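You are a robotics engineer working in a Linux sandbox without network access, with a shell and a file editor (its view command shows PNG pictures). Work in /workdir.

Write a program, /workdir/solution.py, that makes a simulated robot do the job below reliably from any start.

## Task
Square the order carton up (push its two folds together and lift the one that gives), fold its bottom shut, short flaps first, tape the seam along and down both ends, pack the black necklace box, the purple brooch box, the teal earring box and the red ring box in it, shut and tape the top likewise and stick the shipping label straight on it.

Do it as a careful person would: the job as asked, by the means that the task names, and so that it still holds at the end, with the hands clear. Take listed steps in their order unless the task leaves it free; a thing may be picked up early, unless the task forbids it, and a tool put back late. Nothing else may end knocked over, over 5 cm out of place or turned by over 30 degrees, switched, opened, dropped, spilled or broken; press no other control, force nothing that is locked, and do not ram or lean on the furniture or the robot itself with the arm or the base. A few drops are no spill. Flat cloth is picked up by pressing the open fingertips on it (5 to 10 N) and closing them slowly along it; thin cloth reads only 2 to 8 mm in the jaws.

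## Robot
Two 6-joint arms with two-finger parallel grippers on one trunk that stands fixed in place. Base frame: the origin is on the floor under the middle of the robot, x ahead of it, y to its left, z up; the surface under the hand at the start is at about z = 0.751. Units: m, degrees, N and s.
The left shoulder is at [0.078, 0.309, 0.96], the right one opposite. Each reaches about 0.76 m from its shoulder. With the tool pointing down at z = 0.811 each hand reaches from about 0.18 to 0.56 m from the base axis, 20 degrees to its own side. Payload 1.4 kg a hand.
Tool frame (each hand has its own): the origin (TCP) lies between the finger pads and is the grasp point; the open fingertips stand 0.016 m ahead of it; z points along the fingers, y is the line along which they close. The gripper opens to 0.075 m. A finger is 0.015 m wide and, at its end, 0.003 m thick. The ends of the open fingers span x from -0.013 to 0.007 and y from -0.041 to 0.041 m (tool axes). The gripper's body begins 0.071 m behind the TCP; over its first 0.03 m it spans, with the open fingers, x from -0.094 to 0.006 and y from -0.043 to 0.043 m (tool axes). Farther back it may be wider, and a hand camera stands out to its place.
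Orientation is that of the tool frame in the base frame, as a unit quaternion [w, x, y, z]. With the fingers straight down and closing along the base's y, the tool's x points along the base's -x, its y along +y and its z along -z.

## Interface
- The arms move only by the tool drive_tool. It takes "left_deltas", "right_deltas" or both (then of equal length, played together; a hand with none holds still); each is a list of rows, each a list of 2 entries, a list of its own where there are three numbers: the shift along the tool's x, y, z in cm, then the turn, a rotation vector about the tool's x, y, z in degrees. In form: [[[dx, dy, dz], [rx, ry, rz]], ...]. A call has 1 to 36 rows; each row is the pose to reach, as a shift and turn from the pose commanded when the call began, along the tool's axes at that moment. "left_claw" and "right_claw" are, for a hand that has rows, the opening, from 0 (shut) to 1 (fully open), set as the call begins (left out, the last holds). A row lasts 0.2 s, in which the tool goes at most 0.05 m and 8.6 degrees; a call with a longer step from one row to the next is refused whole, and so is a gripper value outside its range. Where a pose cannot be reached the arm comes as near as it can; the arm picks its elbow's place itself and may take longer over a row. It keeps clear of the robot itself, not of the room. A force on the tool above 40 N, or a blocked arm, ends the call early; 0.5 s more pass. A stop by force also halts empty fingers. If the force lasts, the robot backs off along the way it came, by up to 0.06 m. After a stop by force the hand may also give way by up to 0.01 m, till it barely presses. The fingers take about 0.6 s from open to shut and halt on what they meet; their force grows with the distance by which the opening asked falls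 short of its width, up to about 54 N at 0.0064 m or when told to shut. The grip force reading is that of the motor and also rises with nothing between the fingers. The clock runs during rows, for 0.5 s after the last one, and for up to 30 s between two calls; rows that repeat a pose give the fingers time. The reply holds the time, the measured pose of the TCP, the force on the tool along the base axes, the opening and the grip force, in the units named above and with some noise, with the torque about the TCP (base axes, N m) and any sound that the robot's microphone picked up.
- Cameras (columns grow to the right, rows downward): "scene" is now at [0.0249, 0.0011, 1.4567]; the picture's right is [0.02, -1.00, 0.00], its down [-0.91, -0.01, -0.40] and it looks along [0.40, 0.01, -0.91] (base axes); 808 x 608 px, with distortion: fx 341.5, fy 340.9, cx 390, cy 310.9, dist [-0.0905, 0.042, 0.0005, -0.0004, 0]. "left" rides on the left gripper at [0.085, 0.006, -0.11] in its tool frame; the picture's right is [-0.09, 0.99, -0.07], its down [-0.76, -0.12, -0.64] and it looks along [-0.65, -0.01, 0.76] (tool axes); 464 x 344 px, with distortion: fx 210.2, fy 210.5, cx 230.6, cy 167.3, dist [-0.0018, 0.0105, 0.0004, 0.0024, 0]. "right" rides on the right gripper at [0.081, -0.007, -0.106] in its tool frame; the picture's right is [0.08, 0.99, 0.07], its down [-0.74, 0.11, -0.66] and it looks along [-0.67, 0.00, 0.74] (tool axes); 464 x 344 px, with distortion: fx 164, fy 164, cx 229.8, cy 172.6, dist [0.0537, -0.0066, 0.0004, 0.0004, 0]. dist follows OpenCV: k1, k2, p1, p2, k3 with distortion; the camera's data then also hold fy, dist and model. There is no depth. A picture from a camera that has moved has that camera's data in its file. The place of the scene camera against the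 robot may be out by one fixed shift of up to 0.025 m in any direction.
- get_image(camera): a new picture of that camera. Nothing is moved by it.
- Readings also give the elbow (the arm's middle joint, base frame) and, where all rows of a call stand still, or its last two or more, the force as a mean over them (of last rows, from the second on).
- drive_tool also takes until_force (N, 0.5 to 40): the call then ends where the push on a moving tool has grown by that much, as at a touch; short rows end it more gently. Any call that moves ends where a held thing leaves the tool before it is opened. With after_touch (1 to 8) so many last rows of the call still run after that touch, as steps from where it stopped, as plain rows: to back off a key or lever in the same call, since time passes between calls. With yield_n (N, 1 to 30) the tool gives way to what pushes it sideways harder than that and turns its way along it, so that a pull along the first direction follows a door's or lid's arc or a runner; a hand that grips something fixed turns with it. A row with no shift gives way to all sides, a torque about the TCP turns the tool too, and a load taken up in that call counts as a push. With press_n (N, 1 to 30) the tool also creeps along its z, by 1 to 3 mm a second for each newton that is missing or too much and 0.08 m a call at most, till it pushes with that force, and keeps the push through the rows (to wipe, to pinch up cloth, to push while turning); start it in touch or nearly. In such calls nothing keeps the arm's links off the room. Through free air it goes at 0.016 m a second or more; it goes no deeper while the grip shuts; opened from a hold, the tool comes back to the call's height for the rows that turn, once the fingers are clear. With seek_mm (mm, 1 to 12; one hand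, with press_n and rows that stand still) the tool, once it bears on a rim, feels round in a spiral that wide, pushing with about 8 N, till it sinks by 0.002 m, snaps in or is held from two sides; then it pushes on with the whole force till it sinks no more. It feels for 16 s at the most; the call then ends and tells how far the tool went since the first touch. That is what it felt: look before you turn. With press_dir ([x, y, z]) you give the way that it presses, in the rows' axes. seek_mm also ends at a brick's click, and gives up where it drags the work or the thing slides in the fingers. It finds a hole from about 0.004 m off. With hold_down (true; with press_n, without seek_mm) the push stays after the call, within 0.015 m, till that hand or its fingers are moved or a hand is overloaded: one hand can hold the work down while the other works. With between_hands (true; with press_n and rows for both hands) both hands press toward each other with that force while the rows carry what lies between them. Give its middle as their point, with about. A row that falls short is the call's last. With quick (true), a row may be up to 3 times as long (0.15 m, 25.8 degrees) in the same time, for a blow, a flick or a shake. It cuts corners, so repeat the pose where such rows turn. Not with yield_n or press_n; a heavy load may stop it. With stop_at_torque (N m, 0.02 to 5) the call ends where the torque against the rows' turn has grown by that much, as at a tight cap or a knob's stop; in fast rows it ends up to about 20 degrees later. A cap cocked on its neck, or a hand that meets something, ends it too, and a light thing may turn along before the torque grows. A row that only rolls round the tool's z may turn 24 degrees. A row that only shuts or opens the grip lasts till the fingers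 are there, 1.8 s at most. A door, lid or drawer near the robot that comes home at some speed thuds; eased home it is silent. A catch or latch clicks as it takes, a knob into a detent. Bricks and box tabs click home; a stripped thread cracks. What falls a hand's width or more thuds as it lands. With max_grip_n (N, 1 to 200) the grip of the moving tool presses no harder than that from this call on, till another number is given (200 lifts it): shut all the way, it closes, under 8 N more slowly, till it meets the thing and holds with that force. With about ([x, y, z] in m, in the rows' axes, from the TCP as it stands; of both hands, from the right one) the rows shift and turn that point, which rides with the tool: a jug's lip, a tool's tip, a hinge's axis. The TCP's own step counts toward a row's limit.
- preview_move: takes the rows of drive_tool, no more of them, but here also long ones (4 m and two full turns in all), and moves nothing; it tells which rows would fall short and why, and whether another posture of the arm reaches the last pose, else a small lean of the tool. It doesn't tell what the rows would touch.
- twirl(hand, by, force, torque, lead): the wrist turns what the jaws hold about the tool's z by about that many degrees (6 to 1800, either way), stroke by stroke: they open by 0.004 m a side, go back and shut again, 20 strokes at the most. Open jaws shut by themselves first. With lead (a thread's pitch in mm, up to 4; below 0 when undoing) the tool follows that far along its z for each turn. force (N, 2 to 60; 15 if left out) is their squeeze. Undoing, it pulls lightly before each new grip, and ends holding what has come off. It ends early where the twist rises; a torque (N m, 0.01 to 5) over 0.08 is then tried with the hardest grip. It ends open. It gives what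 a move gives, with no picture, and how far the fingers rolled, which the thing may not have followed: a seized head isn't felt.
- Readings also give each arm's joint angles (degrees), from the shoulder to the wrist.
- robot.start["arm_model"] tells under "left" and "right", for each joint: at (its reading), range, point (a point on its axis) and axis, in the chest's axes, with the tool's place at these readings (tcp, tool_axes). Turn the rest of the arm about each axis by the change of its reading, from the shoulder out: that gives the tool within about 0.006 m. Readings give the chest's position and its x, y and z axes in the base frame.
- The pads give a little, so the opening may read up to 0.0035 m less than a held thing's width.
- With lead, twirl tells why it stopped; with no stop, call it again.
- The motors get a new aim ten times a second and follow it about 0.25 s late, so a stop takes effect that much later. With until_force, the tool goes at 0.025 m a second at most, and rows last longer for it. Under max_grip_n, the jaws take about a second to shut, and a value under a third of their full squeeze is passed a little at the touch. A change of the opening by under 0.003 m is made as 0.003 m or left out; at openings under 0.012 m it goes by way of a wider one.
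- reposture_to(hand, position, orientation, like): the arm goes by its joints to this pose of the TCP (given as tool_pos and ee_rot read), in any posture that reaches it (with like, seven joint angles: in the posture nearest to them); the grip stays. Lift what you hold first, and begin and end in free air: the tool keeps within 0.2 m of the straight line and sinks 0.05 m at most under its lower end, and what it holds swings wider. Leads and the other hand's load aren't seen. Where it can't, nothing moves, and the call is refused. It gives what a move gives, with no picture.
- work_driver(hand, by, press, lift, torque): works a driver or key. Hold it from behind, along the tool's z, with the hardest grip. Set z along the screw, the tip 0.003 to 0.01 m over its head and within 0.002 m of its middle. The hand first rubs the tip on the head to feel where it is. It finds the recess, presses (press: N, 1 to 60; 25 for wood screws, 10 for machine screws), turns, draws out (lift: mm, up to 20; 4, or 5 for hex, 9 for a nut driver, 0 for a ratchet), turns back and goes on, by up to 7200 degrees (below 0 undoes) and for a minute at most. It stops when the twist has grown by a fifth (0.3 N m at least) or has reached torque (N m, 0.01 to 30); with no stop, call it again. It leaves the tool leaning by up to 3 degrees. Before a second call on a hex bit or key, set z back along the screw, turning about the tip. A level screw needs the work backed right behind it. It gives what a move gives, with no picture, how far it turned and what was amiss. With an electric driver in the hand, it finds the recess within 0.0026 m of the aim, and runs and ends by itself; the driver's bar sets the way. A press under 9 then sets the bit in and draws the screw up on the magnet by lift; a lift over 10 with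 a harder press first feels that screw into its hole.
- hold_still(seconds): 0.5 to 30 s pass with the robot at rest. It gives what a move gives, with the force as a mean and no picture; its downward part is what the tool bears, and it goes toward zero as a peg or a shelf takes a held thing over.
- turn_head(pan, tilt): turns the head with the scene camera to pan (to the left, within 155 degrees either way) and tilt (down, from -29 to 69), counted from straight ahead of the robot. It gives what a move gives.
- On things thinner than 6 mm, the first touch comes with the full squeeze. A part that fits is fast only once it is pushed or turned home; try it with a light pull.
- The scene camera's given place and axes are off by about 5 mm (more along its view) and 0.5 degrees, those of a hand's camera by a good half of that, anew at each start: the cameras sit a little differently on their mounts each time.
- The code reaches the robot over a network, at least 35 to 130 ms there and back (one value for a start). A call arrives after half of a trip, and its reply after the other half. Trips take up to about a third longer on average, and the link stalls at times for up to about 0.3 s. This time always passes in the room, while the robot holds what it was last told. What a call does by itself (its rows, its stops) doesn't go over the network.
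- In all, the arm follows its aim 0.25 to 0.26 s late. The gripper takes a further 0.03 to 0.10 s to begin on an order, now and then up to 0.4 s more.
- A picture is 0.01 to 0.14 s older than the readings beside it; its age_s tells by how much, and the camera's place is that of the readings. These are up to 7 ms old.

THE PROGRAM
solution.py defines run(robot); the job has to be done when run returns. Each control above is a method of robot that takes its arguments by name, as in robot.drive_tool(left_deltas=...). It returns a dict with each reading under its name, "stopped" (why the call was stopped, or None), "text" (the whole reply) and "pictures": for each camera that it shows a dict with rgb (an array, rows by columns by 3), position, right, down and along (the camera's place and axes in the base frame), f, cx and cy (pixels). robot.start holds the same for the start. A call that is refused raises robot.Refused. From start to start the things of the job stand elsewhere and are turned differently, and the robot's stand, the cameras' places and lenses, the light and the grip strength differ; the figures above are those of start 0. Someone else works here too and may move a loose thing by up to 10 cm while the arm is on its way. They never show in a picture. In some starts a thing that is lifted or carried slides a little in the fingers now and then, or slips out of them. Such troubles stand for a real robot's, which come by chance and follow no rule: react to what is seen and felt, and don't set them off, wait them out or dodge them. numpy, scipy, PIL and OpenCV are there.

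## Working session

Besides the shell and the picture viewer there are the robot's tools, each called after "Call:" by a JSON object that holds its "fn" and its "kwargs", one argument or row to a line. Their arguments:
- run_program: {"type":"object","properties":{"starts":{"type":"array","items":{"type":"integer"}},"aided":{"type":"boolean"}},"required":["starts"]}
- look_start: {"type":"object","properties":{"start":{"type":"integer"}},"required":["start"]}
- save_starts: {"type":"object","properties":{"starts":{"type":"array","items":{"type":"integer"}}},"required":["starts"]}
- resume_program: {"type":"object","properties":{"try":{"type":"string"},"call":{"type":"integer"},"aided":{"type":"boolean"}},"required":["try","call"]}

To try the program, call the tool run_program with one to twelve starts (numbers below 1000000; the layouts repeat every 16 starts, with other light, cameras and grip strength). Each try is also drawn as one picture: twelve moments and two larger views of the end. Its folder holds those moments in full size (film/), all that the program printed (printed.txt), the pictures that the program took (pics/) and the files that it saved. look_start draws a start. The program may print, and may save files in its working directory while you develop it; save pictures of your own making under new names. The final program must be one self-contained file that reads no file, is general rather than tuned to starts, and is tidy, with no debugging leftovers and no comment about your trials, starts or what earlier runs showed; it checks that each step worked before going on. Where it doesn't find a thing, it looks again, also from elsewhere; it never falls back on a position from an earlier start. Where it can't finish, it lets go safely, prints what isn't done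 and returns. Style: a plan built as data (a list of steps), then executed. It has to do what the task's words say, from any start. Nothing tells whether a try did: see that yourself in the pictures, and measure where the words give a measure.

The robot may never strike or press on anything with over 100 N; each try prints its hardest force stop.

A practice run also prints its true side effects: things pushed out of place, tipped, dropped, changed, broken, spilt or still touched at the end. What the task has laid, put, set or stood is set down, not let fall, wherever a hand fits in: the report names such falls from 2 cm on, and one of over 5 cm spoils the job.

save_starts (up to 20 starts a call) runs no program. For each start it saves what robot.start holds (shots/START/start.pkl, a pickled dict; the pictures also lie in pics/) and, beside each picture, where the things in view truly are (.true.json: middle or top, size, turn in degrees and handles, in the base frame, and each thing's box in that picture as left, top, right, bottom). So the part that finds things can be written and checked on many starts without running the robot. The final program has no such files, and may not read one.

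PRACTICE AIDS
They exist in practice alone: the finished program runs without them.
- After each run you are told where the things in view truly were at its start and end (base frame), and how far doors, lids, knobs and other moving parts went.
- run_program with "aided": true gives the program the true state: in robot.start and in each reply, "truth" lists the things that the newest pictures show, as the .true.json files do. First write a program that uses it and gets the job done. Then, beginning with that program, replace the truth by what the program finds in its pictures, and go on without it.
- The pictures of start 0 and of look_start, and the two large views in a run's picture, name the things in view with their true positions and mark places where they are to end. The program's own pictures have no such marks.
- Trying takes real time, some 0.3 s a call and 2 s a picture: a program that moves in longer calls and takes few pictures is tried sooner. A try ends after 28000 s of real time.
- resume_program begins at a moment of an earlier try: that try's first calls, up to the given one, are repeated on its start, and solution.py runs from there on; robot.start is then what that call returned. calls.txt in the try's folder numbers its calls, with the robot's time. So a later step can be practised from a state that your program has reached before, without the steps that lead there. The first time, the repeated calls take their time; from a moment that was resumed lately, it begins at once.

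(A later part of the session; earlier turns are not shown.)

Call:
{"fn": "run_program", "kwargs": {
  "starts": [53,54,57,75],
  "aided": true
}}

```text
start 53: the program ran to its end; ended at 395 s after 242 calls; force stops 0; side effects: none; picture: runs/080_start53/film.png
truly, at the start (base frame, m): order carton middle [0.475, -0.264, 0.758], turned -75.0 degrees; black necklace box middle [0.454, 0.093, 0.771], turned 178.0 degrees; order carton inside top [0.435, -0.275, 0.832], turned -75.0 degrees; purple brooch box middle [0.391, -0.053, 0.773], turned -123.0 degrees; teal earring box middle [0.516, -0.045, 0.772], turned -81.0 degrees; red ring box middle [0.558, 0.049, 0.777], turned -83.0 degrees; shipping label middle [0.644, -0.043, 0.832], turned -112.0 degrees; order carton left bottom flap middle [0.389, -0.253, 0.764], turned to 0.0 degrees (shut 90.0, open 0.0); order carton front bottom flap middle [0.394, -0.286, 0.758], turned to 0.0 degrees (shut 90.0, open 0.0); order carton left wall middle [0.467, -0.232, 0.764], turned to 2.0 degrees (shut 90.0, open 0.0); order carton back bottom flap middle [0.432, -0.426, 0.767], turned to 0.0 degrees (shut 90.0, open 0.0); order carton back wall middle [0.513, -0.404, 0.767], turned to 178.0 degrees (shut 90.0, open 0.0); order carton left top flap middle [0.545, -0.211, 0.764], turned to 0.0 degrees (shut 90.0, open 0.0); order carton front top flap middle [0.557, -0.242, 0.758], turned to 0.0 degrees (shut 90.0, open 0.0); order carton back top flap middle [0.595, -0.382, 0.767], turned to 0.0 degrees (shut 90.0, open 0.0); flower brooch middle [0.652, 0.351, 0.761], turned 176.0 degrees
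truly, at the end (base frame, m): order carton middle [0.367, -0.276, 0.877], turned -56.0 degrees; black necklace box middle [0.454, 0.093, 0.771], turned 178.0 degrees; purple brooch box middle [0.396, 0.218, 0.773], turned -92.0 degrees; shipping label middle [0.644, -0.043, 0.832], turned -112.0 degrees
truly, parts that move: order carton left bottom flap turns from 90 (shut) to 0 (open) degrees: 0 at the start, -0.6 to 165.3 on the way, 89.2 at the end; order carton front bottom flap turns from 90 (shut) to 0 (open) degrees: 0 at the start, -1.1 to 90.3 on the way, 53.3 at the end; order carton left wall turns from 90 (shut) to 0 (open) degrees: 2 at the start, 2 to 135 on the way, 87.3 at the end; order carton back bottom flap turns from 90 (shut) to 0 (open) degrees: 0 at the start, -5.8 to 90.3 on the way, 53.2 at the end; order carton back wall turns from 90 (shut) to 0 (open) degrees: 178 at the start, 45 to 178 on the way, 92.7 at the end; order carton left top flap turns from 90 (shut) to 0 (open) degrees: 0 at the start, 0 to 0 on the way, 0 at the end; order carton front top flap turns from 90 (shut) to 0 (open) degrees: 0 at the start, -3.2 to 1.6 on the way, 0.7 at the end; order carton back top flap turns from 90 (shut) to 0 (open) degrees: 0 at the start, -1.2 to 0.7 on the way, 0.7 at the end
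TROUBLE 2 tape_seam the tape gun is not in the hand #178
TROUBLE 2 look_again the tape gun is not to be seen #199
TROUBLE 2 look_again the tape gun is not to be seen #212
TROUBLE 2 look_again the tape gun is not to be seen #225
TROUBLE 2 look_again the tape gun is not to be seen #238
GIVEN UP 2

start 54: the program ran to its end; ended at 774 s after 476 calls; force stops 0; side effects: none; picture: runs/080_start54/film.png
truly, at the start (base frame, m): order carton middle [0.485, -0.188, 0.757], turned -92.0 degrees; black necklace box middle [0.434, 0.191, 0.77], turned -97.0 degrees; order carton inside top [0.443, -0.186, 0.831], turned -92.0 degrees; purple brooch box middle [0.436, 0.056, 0.772], turned -122.0 degrees; teal earring box middle [0.528, 0.078, 0.771], turned -124.0 degrees; red ring box middle [0.557, 0.179, 0.776], turned -98.0 degrees; shipping label middle [0.682, 0.063, 0.831], turned -100.0 degrees; order carton front bottom flap middle [0.401, -0.185, 0.757], turned to 0.0 degrees (shut 90.0, open 0.0); order carton left bottom flap middle [0.406, -0.152, 0.763], turned to 0.0 degrees (shut 90.0, open 0.0); order carton back bottom flap middle [0.396, -0.33, 0.766], turned to 0.0 degrees (shut 90.0, open 0.0); order carton left wall middle [0.487, -0.155, 0.763], turned to 2.0 degrees (shut 90.0, open 0.0); order carton back wall middle [0.48, -0.333, 0.766], turned to 178.0 degrees (shut 90.0, open 0.0); order carton left top flap middle [0.567, -0.158, 0.763], turned to 0.0 degrees (shut 90.0, open 0.0); order carton front top flap middle [0.57, -0.191, 0.757], turned to 0.0 degrees (shut 90.0, open 0.0); order carton back top flap middle [0.564, -0.336, 0.766], turned to 0.0 degrees (shut 90.0, open 0.0); red tape gun middle [0.511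, -0.512, 0.785], turned 21.0 degrees
truly, at the end (base frame, m): order carton inside top [0.456, -0.216, 0.762], turned 133.0 degrees; red ring box middle [0.491, -0.275, 0.782], turned 133.0 degrees; shipping label middle [0.433, -0.235, 0.854], turned -138.0 degrees
truly, parts that move: order carton front bottom flap turns from 90 (shut) to 0 (open) degrees: 0 at the start, -1.5 to 90.4 on the way, 90.1 at the end; order carton left bottom flap turns from 90 (shut) to 0 (open) degrees: 0 at the start, 0 to 164.2 on the way, 89.8 at the end; order carton back bottom flap turns from 90 (shut) to 0 (open) degrees: 0 at the start, -3.5 to 90.3 on the way, 90.1 at the end; order carton left wall turns from 90 (shut) to 0 (open) degrees: 2 at the start, 2 to 135 on the way, 87.3 at the end; order carton back wall turns from 90 (shut) to 0 (open) degrees: 178 at the start, 45 to 178 on the way, 92.7 at the end; order carton left top flap turns from 90 (shut) to 0 (open) degrees: 0 at the start, 0 to 128.6 on the way, 90 at the end; order carton front top flap turns from 90 (shut) to 0 (open) degrees: 0 at the start, -0.9 to 90.4 on the way, 90.3 at the end; order carton back top flap turns from 90 (shut) to 0 (open) degrees: 0 at the start, -3.5 to 90.3 on the way, 90.3 at the end
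ALL DONE

start 57: the program ran to its end; ended at 816 s after 500 calls; force stops 0; side effects: none; picture: runs/080_start57/film.png
truly, at the start (base frame, m): order carton middle [0.489, -0.088, 0.746], turned -124.0 degrees; black necklace box middle [0.378, 0.26, 0.759], turned -107.0 degrees; order carton inside top [0.454, -0.064, 0.82], turned -124.0 degrees; purple brooch box middle [0.32, 0.173, 0.761], turned -134.0 degrees; teal earring box middle [0.445, 0.169, 0.76], turned -94.0 degrees; red ring box middle [0.498, 0.29, 0.765], turned -102.0 degrees; shipping label middle [0.582, 0.181, 0.82], turned -88.0 degrees; order carton back bottom flap middle [0.339, -0.162, 0.755], turned to 0.0 degrees (shut 90.0, open 0.0); order carton front bottom flap middle [0.419, -0.041, 0.746], turned to 0.0 degrees (shut 90.0, open 0.0); order carton left bottom flap middle [0.44, -0.016, 0.752], turned to 0.0 degrees (shut 90.0, open 0.0); order carton back wall middle [0.409, -0.208, 0.755], turned to 178.0 degrees (shut 90.0, open 0.0); order carton left wall middle [0.507, -0.061, 0.752], turned to 2.0 degrees (shut 90.0, open 0.0); order carton back top flap middle [0.479, -0.255, 0.755], turned to 0.0 degrees (shut 90.0, open 0.0); order carton left top flap middle [0.575, -0.105, 0.752], turned to 0.0 degrees (shut 90.0, open 0.0); flower brooch middle [0.577, 0.584, 0.749], turned -180.0 degrees; order slip middle [0.583, 0.474, 0.745], turned -90.0 degrees
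truly, at the end (base frame, m): red ring box middle [0.492, -0.269, 0.771], turned 138.0 degrees; shipping label middle [0.437, -0.228, 0.843], turned -135.0 degrees
truly, parts that move: order carton back bottom flap turns from 90 (shut) to 0 (open) degrees: 0 at the start, -5.2 to 90.3 on the way, 90.1 at the end; order carton front bottom flap turns from 90 (shut) to 0 (open) degrees: 0 at the start, -1.2 to 90.4 on the way, 90 at the end; order carton left bottom flap turns from 90 (shut) to 0 (open) degrees: 0 at the start, -0.2 to 164.7 on the way, 89.7 at the end; order carton back wall turns from 90 (shut) to 0 (open) degrees: 178 at the start, 45 to 178 on the way, 92.7 at the end; order carton left wall turns from 90 (shut) to 0 (open) degrees: 2 at the start, 2 to 135 on the way, 87.3 at the end; order carton back top flap turns from 90 (shut) to 0 (open) degrees: 0 at the start, -2.8 to 90.3 on the way, 90.3 at the end; order carton left top flap turns from 90 (shut) to 0 (open) degrees: 0 at the start, -0.1 to 128.5 on the way, 90 at the end; order carton front top flap turns from 90 (shut) to 0 (open) degrees: 0 at the start, -1.2 to 90.4 on the way, 90.3 at the end
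ALL DONE

start 75: the program ran to its end; ended at 435 s after 255 calls; force stops 0; side effects: none; picture: runs/080_start75/film.png
truly, at the start (base frame, m): black necklace box middle [0.503, 0.251, 0.767], turned 124.0 degrees; order carton inside top [0.503, -0.051, 0.829], turned -135.0 degrees; purple brooch box middle [0.437, 0.131, 0.769], turned 19.0 degrees; teal earring box middle [0.532, 0.101, 0.768], turned -110.0 degrees; red ring box middle [0.6, 0.167, 0.773], turned -106.0 degrees; shipping label middle [0.689, 0.095, 0.828], turned -95.0 degrees; order carton back bottom flap middle [0.371, -0.123, 0.763], turned to 0.0 degrees (shut 90.0, open 0.0); order carton right bottom flap middle [0.35, -0.149, 0.757], turned to -0.0 degrees (shut 90.0, open 0.0); order carton back wall middle [0.431, -0.183, 0.763], turned to 178.0 degrees (shut 90.0, open 0.0); order carton front bottom flap middle [0.474, -0.021, 0.755], turned to 0.0 degrees (shut 90.0, open 0.0); order carton left bottom flap middle [0.499, 0.0, 0.761], turned to 0.0 degrees (shut 90.0, open 0.0); order carton back top flap middle [0.49, -0.242, 0.763], turned to 0.0 degrees (shut 90.0, open 0.0); order carton left wall middle [0.556, -0.057, 0.761], turned to 2.0 degrees (shut 90.0, open 0.0); order carton front top flap middle [0.593, -0.14, 0.755], turned to 0.0 degrees (shut 90.0, open 0.0); order carton left top flap middle [0.613, -0.114, 0.761], turned to 0.0 degrees (shut 90.0, open 0.0); label feeder middle [0.715, 0.092, 0.791], turned -95.0 degrees
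truly, at the end (base frame, m): order carton middle [0.367, -0.303, 0.874], turned -60.0 degrees; purple brooch box middle [0.437, 0.131, 0.769], turned 19.0 degrees; teal earring box middle [0.532, 0.101, 0.768], turned -110.0 degrees; red ring box middle [0.6, 0.167, 0.773], turned -106.0 degrees
truly, parts that move: order carton back bottom flap turns from 90 (shut) to 0 (open) degrees: 0 at the start, -3.8 to 90.3 on the way, 53.2 at the end; order carton right bottom flap turns from 90 (shut) to 0 (open) degrees: -0 at the start, -1.6 to 167.2 on the way, 89.2 at the end; order carton back wall turns from 90 (shut) to 0 (open) degrees: 178 at the start, 45 to 178 on the way, 92.7 at the end; order carton front bottom flap turns from 90 (shut) to 0 (open) degrees: 0 at the start, -2.6 to 90.3 on the way, 53.3 at the end; order carton left bottom flap turns from 90 (shut) to 0 (open) degrees: 0 at the start, 0 to 166.6 on the way, 89.3 at the end; order carton back top flap turns from 90 (shut) to 0 (open) degrees: 0 at the start, 0 to 1.8 on the way, 1.6 at the end; order carton left wall turns from 90 (shut) to 0 (open) degrees: 2 at the start, 2 to 135 on the way, 87.3 at the end; order carton front top flap turns from 90 (shut) to 0 (open) degrees: 0 at the start, -0.2 to 1.9 on the way, 0.2 at the end
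TROUBLE 2 tape_seam the tape gun is not in the hand #191
TROUBLE 2 look_again the tape gun is not to be seen #212
TROUBLE 2 look_again the tape gun is not to be seen #225
TROUBLE 2 look_again the tape gun is not to be seen #238
TROUBLE 2 look_again the tape gun is not to be seen #251
GIVEN UP 2
```

```bash
cd /workdir && for s in 53 75; do ./lq 80/$s "2 3" 75 170 | sed -n '1,/^TROUBLE look_again/p' | grep -v "^#19[0-9].*g74\|^#20[0-9].*g74" ; echo; done
```

```text
>> 2 3 take_gun
#165 r[468 -615 844] e[-1 0 -1] f[0 0 0] g59.6
 SEE tape gun r 0.99 [543 -581] y9 ERR [-5 0 -1] 0.0
#167 r[467 -615 793] e[-1 0 -1] f[0 0 0] g59.6
#168 r[469 -617 795] e[0 -3 0] f[0 0 0] g21.8 gun[0.509,-0.586,0.786] y20 t0
#169 r[469 -617 795] e[0 -3 0] f[0 0 0] g35.8
#170 r[468 -617 779] e[0 -2 4] f[1 0 -1] g35.8 gun[0.509,-0.586,0.786] y21 t0
#171 r[469 -617 779] e[0 -2 4] f[1 0 -1] g21.8 gun[0.51,-0.586,0.786] y19 t0
#172 r[468 -615 874] e[-1 0 -1] f[-1 0 1] g21.8 gun[0.509,-0.584,0.88] y19 t0
>> 2 4 tape_seam
PIC 173r gun[0.508,-0.584,0.88] y20 t0
 held [ 2.3 -0.9 -1.4] [ 0. 1.212 -0. ] 0.023 mm 0.99
#174 r[447 -562 1211] e[-81 -192 144] f[68 2 -30] heard: thud / stopped in row 13 (right hand): the held thing left the tool; the commanded pose is now the mea
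#175 l[400 -191 953] e[3 -2 8] f[0 1 -1] g40.0 fbf=71 kbf=70 rbf=89
#176 r[448 -562 1211] e[-1 0 -3] f[0 0 -4] kbf=69
#177 r[536 -371 1093] e[8 -1 26] f[0 0 -4]
#178 l[394 -185 938] e[-3 3 -6] f[1 -2 -17] g40.0 fbf=90 kbf=90 ktf=1 lw=88 rbf=90
TROUBLE tape_seam the tape gun is not in the hand [2270, 2247] lay(UP_THE_FIRST_END)
>> 2 - let_go
#181 r[530 -369 1069] e[2 1 2] f[0 0 -1]
#182 r[528 -368 1066] e[0 2 -1] f[0 0 -1] g15.0
#183 r[528 -367 1116] e[0 3 -1] f[0 0 0] g15.0
#184 l[399 -190 950] e[2 -2 6] f[-1 1 -1] g40.0 fbf=73 kbf=72 lbf=89 lw=87 rbf=89
#185 l[401 -192 956] e[4 -4 11] f[-1 1 -1] g55.2 C[0.368,-0.278,0.877] y-56 fbf=65 ftf=1 kbf=62
#186 l[398 -188 993] e[1 0 -2] f[0 1 1] g55.2 C[0.367,-0.276,0.877] y-56 fbf=53 kbf=53
#187 r[262 -502 1017] e[1 0 0] f[0 0 0] g15.0
#188 l[321 421 1016] e[0 0 0] f[0 0 1] g55.2 gun[0.505,-0.609,0.806] y66
>> 2 - look_again
 SEE carton s 0.58 [428 -237] y-56 sk88 [54 90 54 90] ERR [1 0 0] -0.3 sk1 [1 1 1 1]
 SEE tape gun s 0.73 [494 -564] y159 ERR [-16 6 -21] 93.0
 SEE tape gun s 0.73 [494 -568] y160 ERR [-16 2 -21] 94.0
 SEE tape gun r 0.22 [734 -300] y159 ERR [224 270 -21] 93.0
#196 l[355 -187 1034] e[0 1 -2] f[0 -1 0] g75.0
#197 l[353 -188 1034] e[-1 0 -2] f[0 -1 0] g75.0
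#199 l[321 420 1016] e[0 -1 -1] f[0 0 1] g75.0
 SEE tape gun l 0.44 [489 -584] y150 ERR [-21 -15 -21] 84.0
TROUBLE look_again the tape gun is not to be seen [1672, 1594] see_gun(job)

>> 2 3 take_gun
#178 r[505 -476 838] e[-2 0 -3] f[1 0 0] g60.5
 SEE tape gun r 0.98 [577 -436] y15 ERR [-4 -3 -1] 0.0
#180 r[506 -476 791] e[-1 0 0] f[1 0 -1] g60.5
#181 r[510 -478 792] e[3 -2 1] f[-1 0 0] g21.9 gun[0.539,-0.437,0.783] y36 t1
#182 r[510 -478 792] e[3 -1 1] f[-1 0 0] g35.9 gun[0.539,-0.437,0.782] y36 t0
#183 r[506 -474 775] e[0 2 4] f[1 0 0] g35.9 gun[0.539,-0.437,0.783] y36 t0
#184 r[508 -476 775] e[1 1 5] f[0 0 0] g21.9 gun[0.539,-0.434,0.782] y35 t0
#185 r[507 -474 868] e[0 2 -2] f[-2 0 2] g21.9 gun[0.536,-0.432,0.876] y35 t0
>> 2 4 tape_seam
 held [ 1. -0.1 -1.8] [ 0. 0.985 -0. ] 0.027 mm 0.98
 tune tape_seam [35 88 0.033 -11] 2.4
#187 r[497 -478 1170] e[-23 -67 109] f[25 10 -11] heard: thud / stopped in row 18 (right hand): the held thing left the tool; the commanded pose is now the mea
#188 l[411 -231 950] e[3 -4 9] f[-1 1 0] g40.2 fbf=72 kbf=69 lbf=89
#189 r[498 -477 1170] e[-1 0 -3] f[0 0 -4]
#190 r[528 -413 1088] e[8 -2 27] f[0 1 -4] kbf=68 ktf=1.6
#191 l[402 -225 934] e[-6 2 -6] f[0 0 -18] g40.0 fbf=90 kbf=90 lbf=90 rbf=90
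TROUBLE tape_seam the tape gun is not in the hand [2270, 2247] lay(UP_THE_FIRST_END)
>> 2 - let_go
#194 r[522 -411 1064] e[2 0 2] f[1 0 -1]
#195 r[522 -411 1064] e[2 0 2] f[0 0 -1] g15.1
#196 r[522 -408 1111] e[1 3 -1] f[-1 0 0] g15.1
#197 l[409 -234 945] e[2 -7 5] f[-3 6 2] g40.2 fbf=75 kbf=74 lbf=89 rbf=89
#198 l[409 -235 946] e[1 -8 5] f[-3 6 2] g55.1 fbf=73 kbf=71
#199 l[406 -228 986] e[-2 0 -5] f[-1 3 2] g55.1 C[0.367,-0.303,0.874] y-60 fbf=53 kbf=53
#200 r[262 -514 1017] e[4 -2 -3] f[-1 0 2] g15.1
#201 l[322 419 1013] e[0 1 -2] f[0 0 1] g55.1 gun[0.477,-0.507,0.84] y69
>> 2 - look_again
 SEE carton s 0.58 [430 -270] y-60 sk88 [51 90 54 90] ERR [0 -1 -1] -0.1 sk0 [-2 1 1 1]
 SEE tape gun s 0.52 [462 -484] y111 ERR [-18 -17 -59] 42.0
 SEE tape gun s 0.52 [462 -484] y111 ERR [-18 -17 -59] 42.0
#205 r[412 -374 1016] e[0 3 0] f[0 -1 -2] g75.1
#206 r[412 -374 1017] e[-1 3 1] f[0 -1 -2] g75.1
#208 r[258 -512 1018] e[0 0 -1] f[0 0 1] g75.1
 SEE tape gun r 0.57 [490 -556] y-89 ERR [10 -89 -59] -158.0
#209 l[343 -228 1021] e[-3 -1 -4] f[0 1 1] g75.1
#210 l[343 -228 1021] e[-3 -1 -4] f[0 1 1] g75.1
#212 l[323 416 1014] e[1 -2 0] f[0 0 0] g75.1
 SEE tape gun l 0.49 [466 -488] y100 ERR [-14 -21 -59] 31.0
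TROUBLE look_again the tape gun is not to be seen [1672, 1594] see_gun(job)
```

```bash
cd /workdir && grep -A3 "^#174" runs/080_start53/log.txt | head -2 | cut -c1-900; grep "^#187" runs/080_start75/log.txt | cut -c1-900; ls runs/080_start53/*.png | tail -22 | xargs -n1 basename | tr '\n' ' '; echo;  ls runs/080_start75/*.png | tail -22 | xargs -n1 basename | tr '\n' ' '; cat dev/tape.py
```

```text
#174 t=285 r[447 -562 1211] e[-81 -192 144] f[68 2 -30] g0.0 heard: thud / stopped in row 13 (right hand): the held thing left the tool; the commanded pose is now the measured one fbf=78 kbf=76
#175 t=286 l[400 -191 953] e[3 -2 8] f[0 1 -1] g40.0  fbf=71 kbf=70 rbf=89
#187 t=324 r[497 -478 1170] e[-23 -67 109] f[25 10 -11] g0.0 heard: thud / stopped in row 18 (right hand): the held thing left the tool; the commanded pose is now the measured one fbf=80 kbf=78 rbf=89
194r.png 198l.png 200s.png 202s.png 203s.png 204s.png 207r.png 211l.png 213s.png 215s.png 216s.png 217s.png 220r.png 224l.png 226s.png 228s.png 229s.png 230s.png 233r.png 237l.png 239s.png film.png 
207r.png 211l.png 213s.png 215s.png 216s.png 217s.png 220r.png 224l.png 226s.png 228s.png 229s.png 230s.png 233r.png 237l.png 239s.png 241s.png 242s.png 243s.png 246r.png 250l.png 252s.png film.png 

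# ---------------------------------------------------------------- taping

GUN_GRASP = np.array([-0.078, -0.025, -0.008]), turn(Y, -25) @ frame(-Z, x=X)
GUN_WEIGHT, HOLD_DOWN = 4.0, 20.0
NO_TAPE = "no tape runs off the gun"

# The roller's way: along the seam from its middle, height over the lid, the gun's tilt,
# the push along and up, and the length of a row. Each part ends with a stretch on which tape is laid.
UP_THE_FIRST_END = [(-0.14, -0.042, 85, 0, 0, 0.015), (-0.121, -0.042, 85, 0, 0, 0.01), (-0.121, -0.042, 85, 2.5, 0, 0.001),
                    (-0.121, -0.044, 85, 5, 0, 0.001), (-0.121, -0.034, 85, 5, 0.5, 0.002), (-0.121, -0.008, 85, 4.7, 0.5, 0.004)]
TO_THE_MIDDLE = [(-0.121, -0.005, 85, 0.5, 0.5, 0.001), (-0.122, 0.014, 85, 0, 0.8, 0.005), (-0.102, 0.014, 85, 0.4, 0, 0.005),
                 (-0.099, 0.011, 85, 0.4, -4.8, 0.001), (-0.008, 0.011, 80, 0.4, -5.2, 0.007)]
ALONG_THE_REST = [(0.099, 0.011, 42, 0.3, -5, 0.01)]
DOWN_THE_OTHER_END = [(0.102, 0.011, 41, 0.3, -0.5, 0.002), (0.126, 0.014, 36, 0.5, 0, 0.006), (0.126, -0.008, 33, 0, -0.5, 0.006),
                      (0.121, -0.01, 33, -5, -0.3, 0.0015), (0.122, -0.044, 33, -5.2, -0.4, 0.004)]
CUT = [(0.122 + max(0, tilt - 48) / 2000, -0.044, tilt, -5, 0, 0.005) for tilt in (44, 49, 53, 57)]


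def take_gun(job):
    """The wrist may only get askew to the handle, so a pinch with the fingertips first turns the gun into line."""
    room, arm = job.room, job.arm["right"]
    for _ in range(4):
        gun = job.things["gun"]
        poses = [(gun.at(GUN_GRASP[0]), turn(Z, askew) @ gun.R @ GUN_GRASP[1]) for askew in range(38)]
        pose = max(poses, key=lambda p: min(3, arm.margin(p), arm.margin(raised(p, 0.07))))
        job.go("right", raised(pose, 0.07), 0.06)
        if np.linalg.norm(see_gun(job, "right").at(GUN_GRASP[0]) + 0.07 * Z - arm.aim[0]) < 0.006:
            break
    else:
        raise Trouble("the tape gun does not lie still")
    job.move({"right": raised(pose, 0.02)}, step=0.015)
    job.jaws("right", 0.016, max_grip_n=200)
    job.jaws("right", 0.036)
    job.move({"right": pose}, step=0.01)
    job.jaws("right", 0, rows=4)
    check(0.018 < arm.gap < 0.028, "the tape gun's handle is not between the fingers")
    arm.weight, arm.weight_at = GUN_WEIGHT, GUN_GRASP[1].T @ ([-0.005, -0.012, 0] - GUN_GRASP[0])
    job.held = Gun(-GUN_GRASP[0] @ GUN_GRASP[1], GUN_GRASP[1].T)
    job.fallen.discard("gun")
    room.carry("right", "gun")
    job.move({"right": raised(pose, 0.1)}, step=0.015)


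def tape_seam(job):
    """Roll the tape up one end, along the seam and down the other end, and cut it there."""
    room, c, left, right = job.room, job.carton, job.arm["left"], job.arm["right"]
    way, across, lid, harder = -c.R[:, 0], c.R[:, 1], c.lid, 1 + 0.2 * job.troubles.count(NO_TAPE)

    def roller(s, z, tilt, *_):
        nose = turn(across, tilt) @ -way
        R = np.c_[nose, cross(nose, across), -across] @ job.held.R.T
        return lid + s * way + z * Z - R @ job.held.at(Gun.ROLLER), R

    def roll(row):
        job.move({"right": roller(*row)}, step=row[5], spin=4, push={"right": harder * (row[3] * way + row[4] * Z)})
        p, R = right.pose; d = p + R @ right.at - lid; a = (R @ job.held.R)[:, 0]
        log('   roller s %.0f c %.0f z %.0f tilt %.0f' % (1000 * d @ way, 1000 * d @ across, 1000 * d[2], math.degrees(math.atan2(-a[2], -a @ way))), 'F', np.round([right.felt @ way, right.felt @ across, right.felt[2]], 1))

    def lay(rows):
        right.at = see_held_gun(job).at(Gun.ROLLER)
        for row in rows:
            roll(row)
        check(job.heard("rip"), NO_TAPE)

    def beside(x):
        return touch(lid + 0.056 * across + x[2] * way, -Z, turn(Z, x[0]) @ leaning(-across, x[1]) @ turn(Z, x[3]))

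    see_held_gun(job)
    swept = [room.balls("right", right.ahead(right.joints(roller(*row)), NONE)) for row in (*ALONG_THE_REST, *DOWN_THE_OTHER_END[1:3], CUT[2])]
    blocks = np.vstack([room.blocks(["carton"]), block(lid + 0.15 * Z, c.R, [0.7, 0.05, 0.3])])

    def hindrance(x):
        cost = room.squeeze({"left": beside(x)}, 0, blocks, snug=c.blocks())
        if cost > 8:
            return cost + 8
        arm = link_balls(left.kin, left.ahead(left.joints(beside(x)), -14 * Z))
        return cost + 4 * max(0, 1 - min(room.between(arm, balls) for balls in swept) / 0.02) ** 2

    x, _ = tune(hindrance, [45, 70, 0.03, 0], [12, 6, 0.004, 15], 5, 15)
    job.go("right", roller(-0.15, -0.042, 85))
    job.bear(left=-HOLD_DOWN * Z)
    job.strip_unfinished = True
    lay(UP_THE_FIRST_END)
    lay(TO_THE_MIDDLE)
    job.bear(left=NONE, right=-6 * Z)
    job.move({"left": [raised(left.aim, 0.015), raised(beside(x), 0.015), beside(x)]}, step=0.015, claws={"left": 0})
    job.bear(left=-7 * Z)
    lay(ALONG_THE_REST)
    job.bear(left=2 * way - HOLD_DOWN * Z)
    lay(DOWN_THE_OTHER_END)
    job.strip_unfinished = False
    for row in CUT:
        roll(row)
        if job.heard("snap"):
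            break
    roll((0.15, -0.04, row[2], 0, 0, 0.008))
    job.bear(left=NONE)
    job.move({"left": [raised(backed(left.aim, 0.005), 0.02), raised(backed(left.aim, 0.04), 0.04)]})
    roll((0.16, 0.05, row[2], 0, 0, 0.025))
    right.at = TIP


def is_taped(job):
    carton = see_carton(job)
    return taped(job.view, carton, job.tints) > 0.8 and not job.strip_unfinished


def put_gun_back(job):
    room, arm, home = job.room, job.arm["right"], job.gun_home
    held = see_held_gun(job)
    poses = [(home.p - R @ held.p, R) for R in (turn(Z, askew) @ home.R @ held.R.T for askew in range(42))]
    pose = max(poses, key=lambda p: min(3, arm.margin(p), arm.margin(raised(p, 0.07))))
    job.go("right", raised(pose, 0.07))
    job.move({"right": raised(pose, 0.004)}, step=0.015)
    arm.weight = 0.0
    job.move({"right": pose}, rest=1)
    job.jaws("right", 0.045)
    room.drop("right")
    job.move({"right": raised(pose, 0.07)})
    job.note("gun", Gun(pose[0] + pose[1] @ held.p, pose[1] @ held.R))
    job.park()
    see_gun(job)


def is_gun_home(job):
    gun, home = job.things["gun"], job.gun_home
    return np.linalg.norm(gun.p - home.p) < 0.035 and abs(bearing(home.R.T @ gun.R[:, 0])) < 20


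def bring_gun_home(job):
    gun, home = see_gun(job), job.gun_home
    if "gun" in job.fallen or np.linalg.norm(gun.p - home.p) > 0.03 or bearing(home.R.T @ gun.R[:, 0]) < -15:
        take_gun(job)
        put_gun_back(job)


def straighten_gun(job):
    """Where the wrist could only set the gun down askew, push its handle back."""
    room, gun, home, spot = job.room, job.things["gun"], job.gun_home, np.array([-0.17, -0.037, -0.012])
    if bearing(home.R.T @ gun.R[:, 0]) < 15:
        return

    def stroke(x):
        R = leaning(turn(Z, x[0]) @ X, x[1]) @ turn(Z, x[2])
        start, end = (touch(g.at(spot - off * Y), g.R[:, 1], R) for g, off in ((gun, 0.015), (home, 0.005)))
        return [raised(start, 0.06), start, end, raised(blend(end, start, 0.1), 0.005), raised(end, 0.06)]

    x, _ = tune(lambda x: sum(room.squeeze({"right": pose}, 0, room.blocks(["gun", "table"])) for pose in stroke(x)), [-15, 20, 0], [15, 8, 15], 4, 12)
    job.go("right", stroke(x)[0], 0)
    job.move({"right": stroke(x)[1:]}, step=0.012)
    job.note("gun", home)
    job.park()
    see_gun(job)
```

```bash
cd /workdir && python3 - <<'E'
import cv2, numpy as np
a=[cv2.imread('runs/080_start53/204s.png')[170:400,480:790], cv2.imread('runs/080_start53/207r.png'), cv2.imread('runs/080_start75/217s.png')[170:400,470:780], cv2.imread('runs/080_start75/207r.png')]
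a=[cv2.resize(i,(464,344),interpolation=cv2.INTER_CUBIC) for i in a]
cv2.imwrite('v/m.png', np.vstack([np.hstack(a[:2]),np.hstack(a[2:])]))
E
cat dev/sight_gun.py; cat dev/rig.py | sed -n 1,270p
```

```text
def circle(radius, z, n=90):
    """Points round the z axis; given several radii, rows of points along spokes."""
    a = np.linspace(0, 2 * math.pi, n, endpoint=False)
    x, y = np.multiply.outer(np.cos(a), radius), np.multiply.outer(np.sin(a), radius)
    return np.stack([x, y, np.full(x.shape, z)], -1)


def hub_contrast(view, gun, shifts=NONE):
    """How much of the way round its hub the picture turns from red to yellow, for a gun shifted in many ways."""
    spokes = view.project(gun.at(circle(np.array([0.031, 0.04]), Gun.HUB[2], 30) + np.reshape(shifts, (-1, 1, 1, 3))))
    change = sample(view.planes @ np.float32([0, 1, -0.6]), spokes.reshape(-1, 60, 2)).reshape(-1, 30, 2) @ [1, -1]
    shown = view.shows(spokes).all(2)
    return np.sum(np.tanh(change / 0.3) * shown, 1) / np.maximum(shown.sum(1), 8)


def fit_hub(view, model, x, spread, reaches=(0.004, 0.003)):
    """Move a model gun onto the dark groove round its hub. Returns it and how far the groove is from round."""
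    red = cv2.GaussianBlur(view.rgb[..., 0].astype(np.float32), (0, 0), 0.7)
    for reach in reaches:
        spokes = view.project(model(x).at(circle(Gun.GROOVE + np.linspace(-reach, reach, 61), Gun.HUB[2], 180)))
        spokes = spokes[view.shows(spokes).all(1)]
        if len(spokes) < 30:
            return model(x), 1.0
        light = sample(red, spokes)
        dark = np.maximum(1e-3, (0.6 * np.minimum(light[:, 0], light[:, -1]) + 0.4 * light.min(1))[:, None] - light)
        rays = view.rays((spokes * dark[..., None]).sum(1) / dark.sum(1)[:, None])

        def misses(x):
            gun = model(x)
            eye, d = (view.p - gun.at(Gun.HUB)) @ gun.R, rays @ gun.R
            return np.linalg.norm(eye - d * (eye[2] / d[:, 2:]), axis=1) - Gun.GROOVE

        x = least_squares(lambda y: np.r_[misses(y) / 0.0001, 0.3 * y / spread], x, x_scale=spread, loss="soft_l1").x
    return model(x), np.median(np.abs(misses(x)))


def find_gun(view, centre, reach):
    """The gun on the table: its hub gives the place, its handle and its black roller the way it lies."""
    def handle(gun):
        return Block(gun.at(Gun.HANDLE), gun.R, [0.127, 0.02, 0.031]).blocks()

    def way(gun):
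        roller = view.project(gun.at(Gun.ROLLER + circle(0.006, Gun.HUB[2], 8)))
        dark = view.shows(roller) * np.clip(4.8 - sample(view.planes, roller[None])[0] @ [1, 1, 0], 0, 0.6)
        return np.sum(agreement(view, handle(gun), marks) - 0.3) / 40 + dark.mean()

    steps, gun = np.arange(-reach, reach, 0.004), Gun(centre + Gun.HEIGHT / 2 * Z, np.eye(3))
    shifts = np.array(list(product(steps, steps, [0])))
    scores = hub_contrast(view, gun, shifts) * view.shows(view.project(gun.at(Gun.HUB + shifts)))
    gun, _ = fit_hub(view, gun.shifted(shifts[scores.argmax()]).shifted, NONE, np.array([0.003, 0.003, 1]))
    marks = edge_marks(handle(gun), 0.006)
    return scores.max(), max((gun.shifted([0, 0, yaw]) for yaw in range(360)), key=way)


class Trouble(Exception):
    """A step cannot go on."""


def check(fine, otherwise):
    if not fine:
        raise Trouble(otherwise)


def blend(a, b, s):
    return a[0] + s * (b[0] - a[0]), from_rotvec(s * rotvec(b[1] @ a[1].T)) @ a[1]


def apart(a, b):
    return np.linalg.norm(a[0] - b[0]), math.degrees(math.acos(min(1, (np.sum(a[1] * b[1]) - 1) / 2)))


class Arm:
    """One arm: its readings, what they mean in the room, and what to command to get somewhere.

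    The joints have zero errors, sag and play (so the tool is not where it is read), and they
    stick (so the reading trails the command). Both are taken out here.
    """

    USUAL = np.array([0.0, 10, 95, 75, 0, 0])
    SAG = np.array([0.0, 0.045, 0.04, 0.5, 0.45, 0.0])
    PLAY = np.array([0.14, 0.03, 0.03, 0.03, 0.05, 0.05])
    STICK = np.array([0.24, 0.2, 0.21, 0.33, 0.36, 0.42])
    STICK_PER_NM = np.array([0.03, 0.066, 0.07, 0.15, 0.25, 0.2])
    GIVE = np.degrees(1 / np.array([80.0, 80, 80, 10, 10, 10]))
    WRIST_TORQUE = 3.6

    def __init__(self, hand, start):
        self.hand = hand
        self.kin = Kinematics(hand)
        self.zero, self.shift = np.zeros(6), np.zeros(3)
        self.stick = np.ones(6)
        self.way = np.zeros(6)
        self.push, self.at = np.zeros(3), TIP
        self.weight, self.weight_at = 0.0, TIP
        self.read(start)
        model = start.get("arm_model")
        self.want = self.kin.from_reading(model[hand]["at"]) if model else self.q
        self.sent = self.kin.pose(self.want)
        self.claw = self.gap / FULL_GAP

    def read(self, reply):
        h = self.hand
        self.q = self.kin.from_reading(reply[h + "_joint angles"])
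        self.force = np.array(reply.get(h + "_mean force", reply[h + "_wrist_force"]), float)
        self.gap = reply[h + "_finger_gap"]

    def set_errors(self, zero, shift):
        """The joints' zero errors, and by how much the tool is misplaced in the usual posture."""
        self.zero = zero
        self.shift = shift + self.kin.pose(self.USUAL)[0] - self.kin.pose(self.USUAL + zero)[0]

    def true_pose(self, q, way):
        p, R = self.kin.pose(q + self.zero + self.SAG * self.kin.weight(q) - self.PLAY * way)
        return p + self.shift, R

    @property
    def pose(self):
        """Where the tool is."""
        return self.true_pose(self.bent, self.way)

    @property
    def bent(self):
        return self.q - self.SAG * self.strain(self.q, self.push)

    def strain(self, q, push):
        """Joint torques that bear the load and make the point `at` of the tool exert a force."""
        return self.levers(q, self.at) @ push + self.levers(q, self.weight_at)[:, 2] * self.weight

    def levers(self, q, point):
        p, R = self.kin.pose(q + self.zero)
        return self.kin.jacobian(q + self.zero, p + R @ point)[:3].T

    @property
    def felt(self):
        """The force that the point `at` exerts, judged by how far the joints give."""
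        lag = self.lag(self.q)
        torque = (self.kin.joints(*self.sent) - self.q - 0.7 * self.way * lag) / self.GIVE - self.strain(self.q, np.zeros(3))
        trust = self.GIVE / lag
        return np.linalg.lstsq(self.levers(self.q, self.at) * trust[:, None], torque * trust, rcond=None)[0]

    @property
    def aim(self):
        """Where the tool was told to be."""
        return self.true_pose(self.want, 0)

    def joints(self, pose):
        """The reading at which the tool truly has this pose."""
        q = self.kin.joints(pose[0] - self.shift, pose[1])
        if q[2] < self.kin.BEND:
            raise Trouble(f"the {self.hand} arm is too short for a move")
        return q - self.zero - self.SAG * self.kin.weight(q)

    def margin(self, pose):
        return self.kin.margin(pose[0] - self.shift, pose[1], self.zero)

    def lag(self, q):
        return self.stick * (self.STICK + self.STICK_PER_NM * np.abs(self.kin.weight(q) - self.strain(q, self.push)))

    def ahead(self, q, push):
        """The joint angles to command so that the soft joints come to q while the tool pushes."""
        return q + (self.GIVE + self.SAG) * self.strain(q, push)

    def commands(self, path, pushes=None):
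        """Poses to command so that the readings follow a path of joint angles while the tool pushes."""
        poses = []
        for q, push in zip(path, pushes or [self.push] * len(path)):
            self.push = push / max(1, np.abs(self.strain(q, push)[3:]).max() / self.WRIST_TORQUE)
            self.way = np.clip(self.way + (q - self.want) / 0.08, -1, 1)
            self.want = q
            lead = self.ahead(q, self.push) + self.way * (self.lag(q) + self.PLAY)
            check(np.maximum(self.kin.LOW - q, q - self.kin.HIGH).max() < 4, f"a joint of the {self.hand} arm would pass its end")
            poses.append(self.kin.pose(np.clip(lead, self.kin.LOW + 0.3, self.kin.HIGH - 0.3)))
        return poses


class Rig:
    """Moves of both arms, given as true poses in the base frame."""

    def __init__(self, robot):
        self.robot = robot
        self.arm = {h: Arm(h, robot.start) for h in HANDS}
        self.mount = {c: np.zeros(6) for c in ("scene",) + HANDS}
        self.reply = robot.start
        self.seat = {h: self.camera_seat(h, robot.start) for h in HANDS if h in robot.start.get("pictures", ())}

    @staticmethod
    def camera_seat(hand, start):
        """The tool's pose in the axes of its camera."""
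        view, axes = View(start["pictures"][hand]), Rot.from_quat(np.roll(start[hand + "_ee_rot"], -1)).as_matrix()
        return (start[hand + "_tool_pos"] - view.p) @ view.R, view.R.T @ axes

    def take(self, reply):
        self.reply = reply
        for arm in self.arm.values():
            arm.read(reply)
        return reply

    def send(self, poses, claws, **options):
        """One call of drive_tool. Returns why it was stopped, or None."""
        for h, path in poses.items():
            p0, R0 = self.arm[h].sent
            options[h + "_deltas"] = [[(100 * R0.T @ (p - p0)).tolist(), rotvec(R0.T @ R).tolist()] for p, R in path]
            if h in claws:
                options[h + "_claw"] = self.arm[h].claw = float(np.clip(claws[h], 0, 1))
            if any(d > 0.049 or a > 8.5 for d, a in map(apart, [(p0, R0)] + path, path)):
                options["quick"] = True
        reply = self.take(self.robot.drive_tool(**options))
        for h, path in poses.items():
            self.arm[h].sent = path[-1]
        after_call(self, options, reply)
        stopped = reply["stopped"] or ("out of reach" in reply["text"] and "out of reach") or None
        if stopped:
            for h in HANDS:
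                self.regain(h)
        return stopped

    def regain(self, hand):
        """After a stop the commanded pose is unknown: command the present one afresh."""
        arm = self.arm[hand]
        arm.want, arm.way, arm.push = arm.q, np.zeros(6), np.zeros(3)
        arm.sent = arm.kin.pose(arm.q)
        try:
            self.take(self.robot.reposture_to(hand=hand, position=arm.sent[0].tolist(), orientation=to_quat(arm.sent[1]),
                                              like=list(self.reply[hand + "_joint angles"])))
            after_call(self, {hand + "_deltas": 0}, self.reply)
        except self.robot.Refused as e:
            log("regain refused", e)

    def play(self, paths, claws=None, push=None, **options):
        """Follow lists of joint angles, one per row."""
        n = max(len(path) for path in paths.values())
        before = {h: (self.arm[h].want, self.arm[h].way, self.arm[h].push) for h in paths}
        try:
            poses = {h: self.arm[h].commands(list(path) + [path[-1]] * (n - len(path)), (push or {}).get(h)) for h, path in paths.items()}
        except Trouble:
            for h, state in before.items():
                self.arm[h].want, self.arm[h].way, self.arm[h].push = state
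            raise
        for i in range(0, n, 36):
            stopped = self.send({h: path[i:i + 36] for h, path in poses.items()}, {} if i else claws or {}, **options)
            if stopped:
                return stopped
        return None

    def line(self, goals, step=0.025, claws=None, rest=0, spin=7.5, push=None, **options):
        """Straight moves through lists of poses; the hands pass their k-th poses together.

        push gives the force that a hand exerts at each pose, or at the last one.
        """
        goals = {h: g if isinstance(g, list) else [g] for h, g in goals.items()}
        legs = max(len(g) for g in goals.values())
        goals = {h: [self.arm[h].aim] + g + g[-1:] * (legs - len(g)) for h, g in goals.items()}
        rows = [max(1, *(math.ceil(max(d / step, a / spin) - 0.05) for d, a in (apart(*g[k:k + 2]) for g in goals.values())))
                for k in range(legs)]
        marks = [(k, (i + 1) / n) for k, n in enumerate(rows) for i in range(n)] + [(legs - 1, 1.0)] * rest
        paths = {h: [self.arm[h].joints(blend(g[k], g[k + 1], s)) for k, s in marks] for h, g in goals.items()}
        pushes = {}
        for h, force in (push or {}).items():
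            if isinstance(force, list):
                force = [self.arm[h].push] + force
                pushes[h] = [force[k] + s * (force[k + 1] - force[k]) for k, s in marks]
            else:
                pushes[h] = list(np.linspace(self.arm[h].push, force, len(marks) + 1)[1:])
        return self.play(paths, claws, pushes, **options)

    def swing(self, goals, claws=None, step=0.05, spin=16):
        """Moves through free air that are straight in the joints; goals are poses or joint angles."""
        goals = {h: g if isinstance(g, list) else [g] for h, g in goals.items()}
        paths = {h: [self.arm[h].want] for h in goals}
        for k in range(max(len(g) for g in goals.values())):
            to = {h: g[min(k, len(g) - 1)] for h, g in goals.items()}
            to = {h: self.arm[h].joints(g) if isinstance(g, tuple) else g for h, g in to.items()}
            n = 1
            for h in goals:
                poses = [self.arm[h].kin.pose(q) for q in np.linspace(paths[h][-1], to[h], 7)]
                n = max(n, *(math.ceil(6 * max(d / step, a / spin)) for d, a in map(apart, poses, poses[1:])))
            for h in goals:
                paths[h] += list(np.linspace(paths[h][-1], to[h], n + 1)[1:])
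        return self.play({h: path[1:] for h, path in paths.items()}, claws)

    def settle(self, *hands, within=0.0012, tries=2):
        """In free air, take out what sticking joints have left of the last move."""
        for _ in range(tries):
            poses = {}
            for h in hands:
                arm = self.arm[h]
                miss = arm.want + arm.PLAY * arm.way - arm.q
                if np.linalg.norm(arm.kin.pose(arm.q + miss)[0] - arm.kin.pose(arm.q)[0]) > within:
                    lag, lead = arm.lag(arm.q), arm.kin.joints(*arm.sent) - arm.q
                    moving = np.abs(miss) > 0.08
                    way = np.sign(miss)
                    lead = np.where(moving, miss + np.where(lead * way > 0.6 * lag, lead, 0.85 * way * lag), lead)
                    poses[h] = [arm.kin.pose(np.clip(arm.q + np.clip(lead, -2.5, 2.5), arm.kin.LOW + 0.3, arm.kin.HIGH - 0.3))]
            if not poses or self.send(poses, {}):
                return

    def grip(self, claws, rows=1, **options):
        return self.send({h: [self.arm[h].sent] * rows for h in claws}, claws, **options)

    def look(self, camera):
        """A picture, with the camera's place put right."""
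        reply = self.robot.get_image(camera=camera)
        view = View(reply["pictures"][camera])
        view.camera = camera
        if camera in HANDS:
            arm, (p, R) = self.arm[camera], self.seat[camera]
            arm.q = arm.kin.joints(view.p + view.R @ p, view.R @ R)
            view.reading = arm.q, arm.bent, arm.way
        self.correct(view)
        after_look(self, view, reply)
        return view

    def correct(self, view):
        p, R = view.given
        slip = self.mount[view.camera]
        p, R = p + R @ slip[:3], R @ from_rotvec(slip[3:])
        if view.camera in HANDS:
            arm, (q, bent, way) = self.arm[view.camera], view.reading
            (p0, R0), (p1, R1) = arm.kin.pose(q), arm.true_pose(bent, way)
            p, R = p1 + R1 @ R0.T @ (p - p0), R1 @ R0.T @ R
            view.tool = p1, R1
        view.p, view.R = p, R
```

View /workdir/v/m.png

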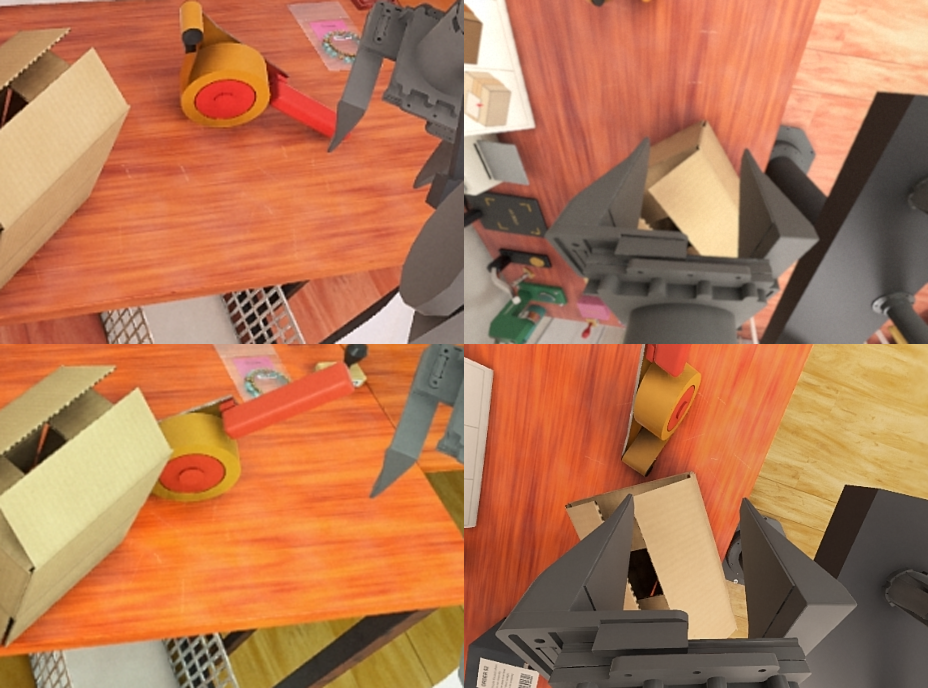

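```bash
cd /workdir && grep -H "left the tool" runs/*/log.txt | grep "^[^ ]*#" | sed 's/runs.//; s/.log.txt//; s/; the commanded pose is now the measured one//; s/the held thing left the tool//; s/stopped in//' | cut -c1-175
```

```text
050_start3:#347 t=549 l[441 -105 886] e[8 10 -21] f[-4 4 3] g31.0 r[418 -191 858] e[2 5 4] f[-1 -2 -10] g0.0  row 3 (left hand):  ftf=86 ktf=36 ltf=90
067_start34:#162 t=280 r[400 -639 873] e[12 -6 -1] f[-4 2 -2] g0.0  row 6 (right hand):  fbf=79 gun[0.43,-0.607,0.784] y11 t0 kbf=78 lbf=89 rbf=89
073_start49:#320 t=562 r[416 -288 1019] e[-20 53 43] f[19 -19 -54] g26.4 heard: thud /  row 14 (right hand):  
073_start50:#296 t=492 r[398 -56 836] e[-1 -1 -1] f[0 0 1] g41.1  row 4 (right hand):  
073_start51:#181 t=280 r[539 -494 802] e[14 0 27] f[1 0 -6] g0.0  row 5 (right hand):  gun[0.561,-0.464,0.774] y35 t0
073_start59:#366 t=648 l[594 168 843] e[212 220 3] f[-4 -47 -119] g0.0  row 1 (left hand):  
073_start60:#294 t=478 l[489 147 822] e[101 193 4] f[-10 -18 35] g14.0  row 1 (left hand):  
075_start49:#320 t=560 r[383 -19 947] e[-53 322 -28] f[20 -51 85] g23.2 heard: thud /  row 5 (right hand):  
080_start53:#174 t=285 r[447 -562 1211] e[-81 -192 144] f[68 2 -30] g0.0 heard: thud /  row 13 (right hand):  fbf=78 kbf=76
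080_start75:#187 t=324 r[497 -478 1170] e[-23 -67 109] f[25 10 -11] g0.0 heard: thud /  row 18 (right hand):  fbf=80 kbf=78 rbf=89
```

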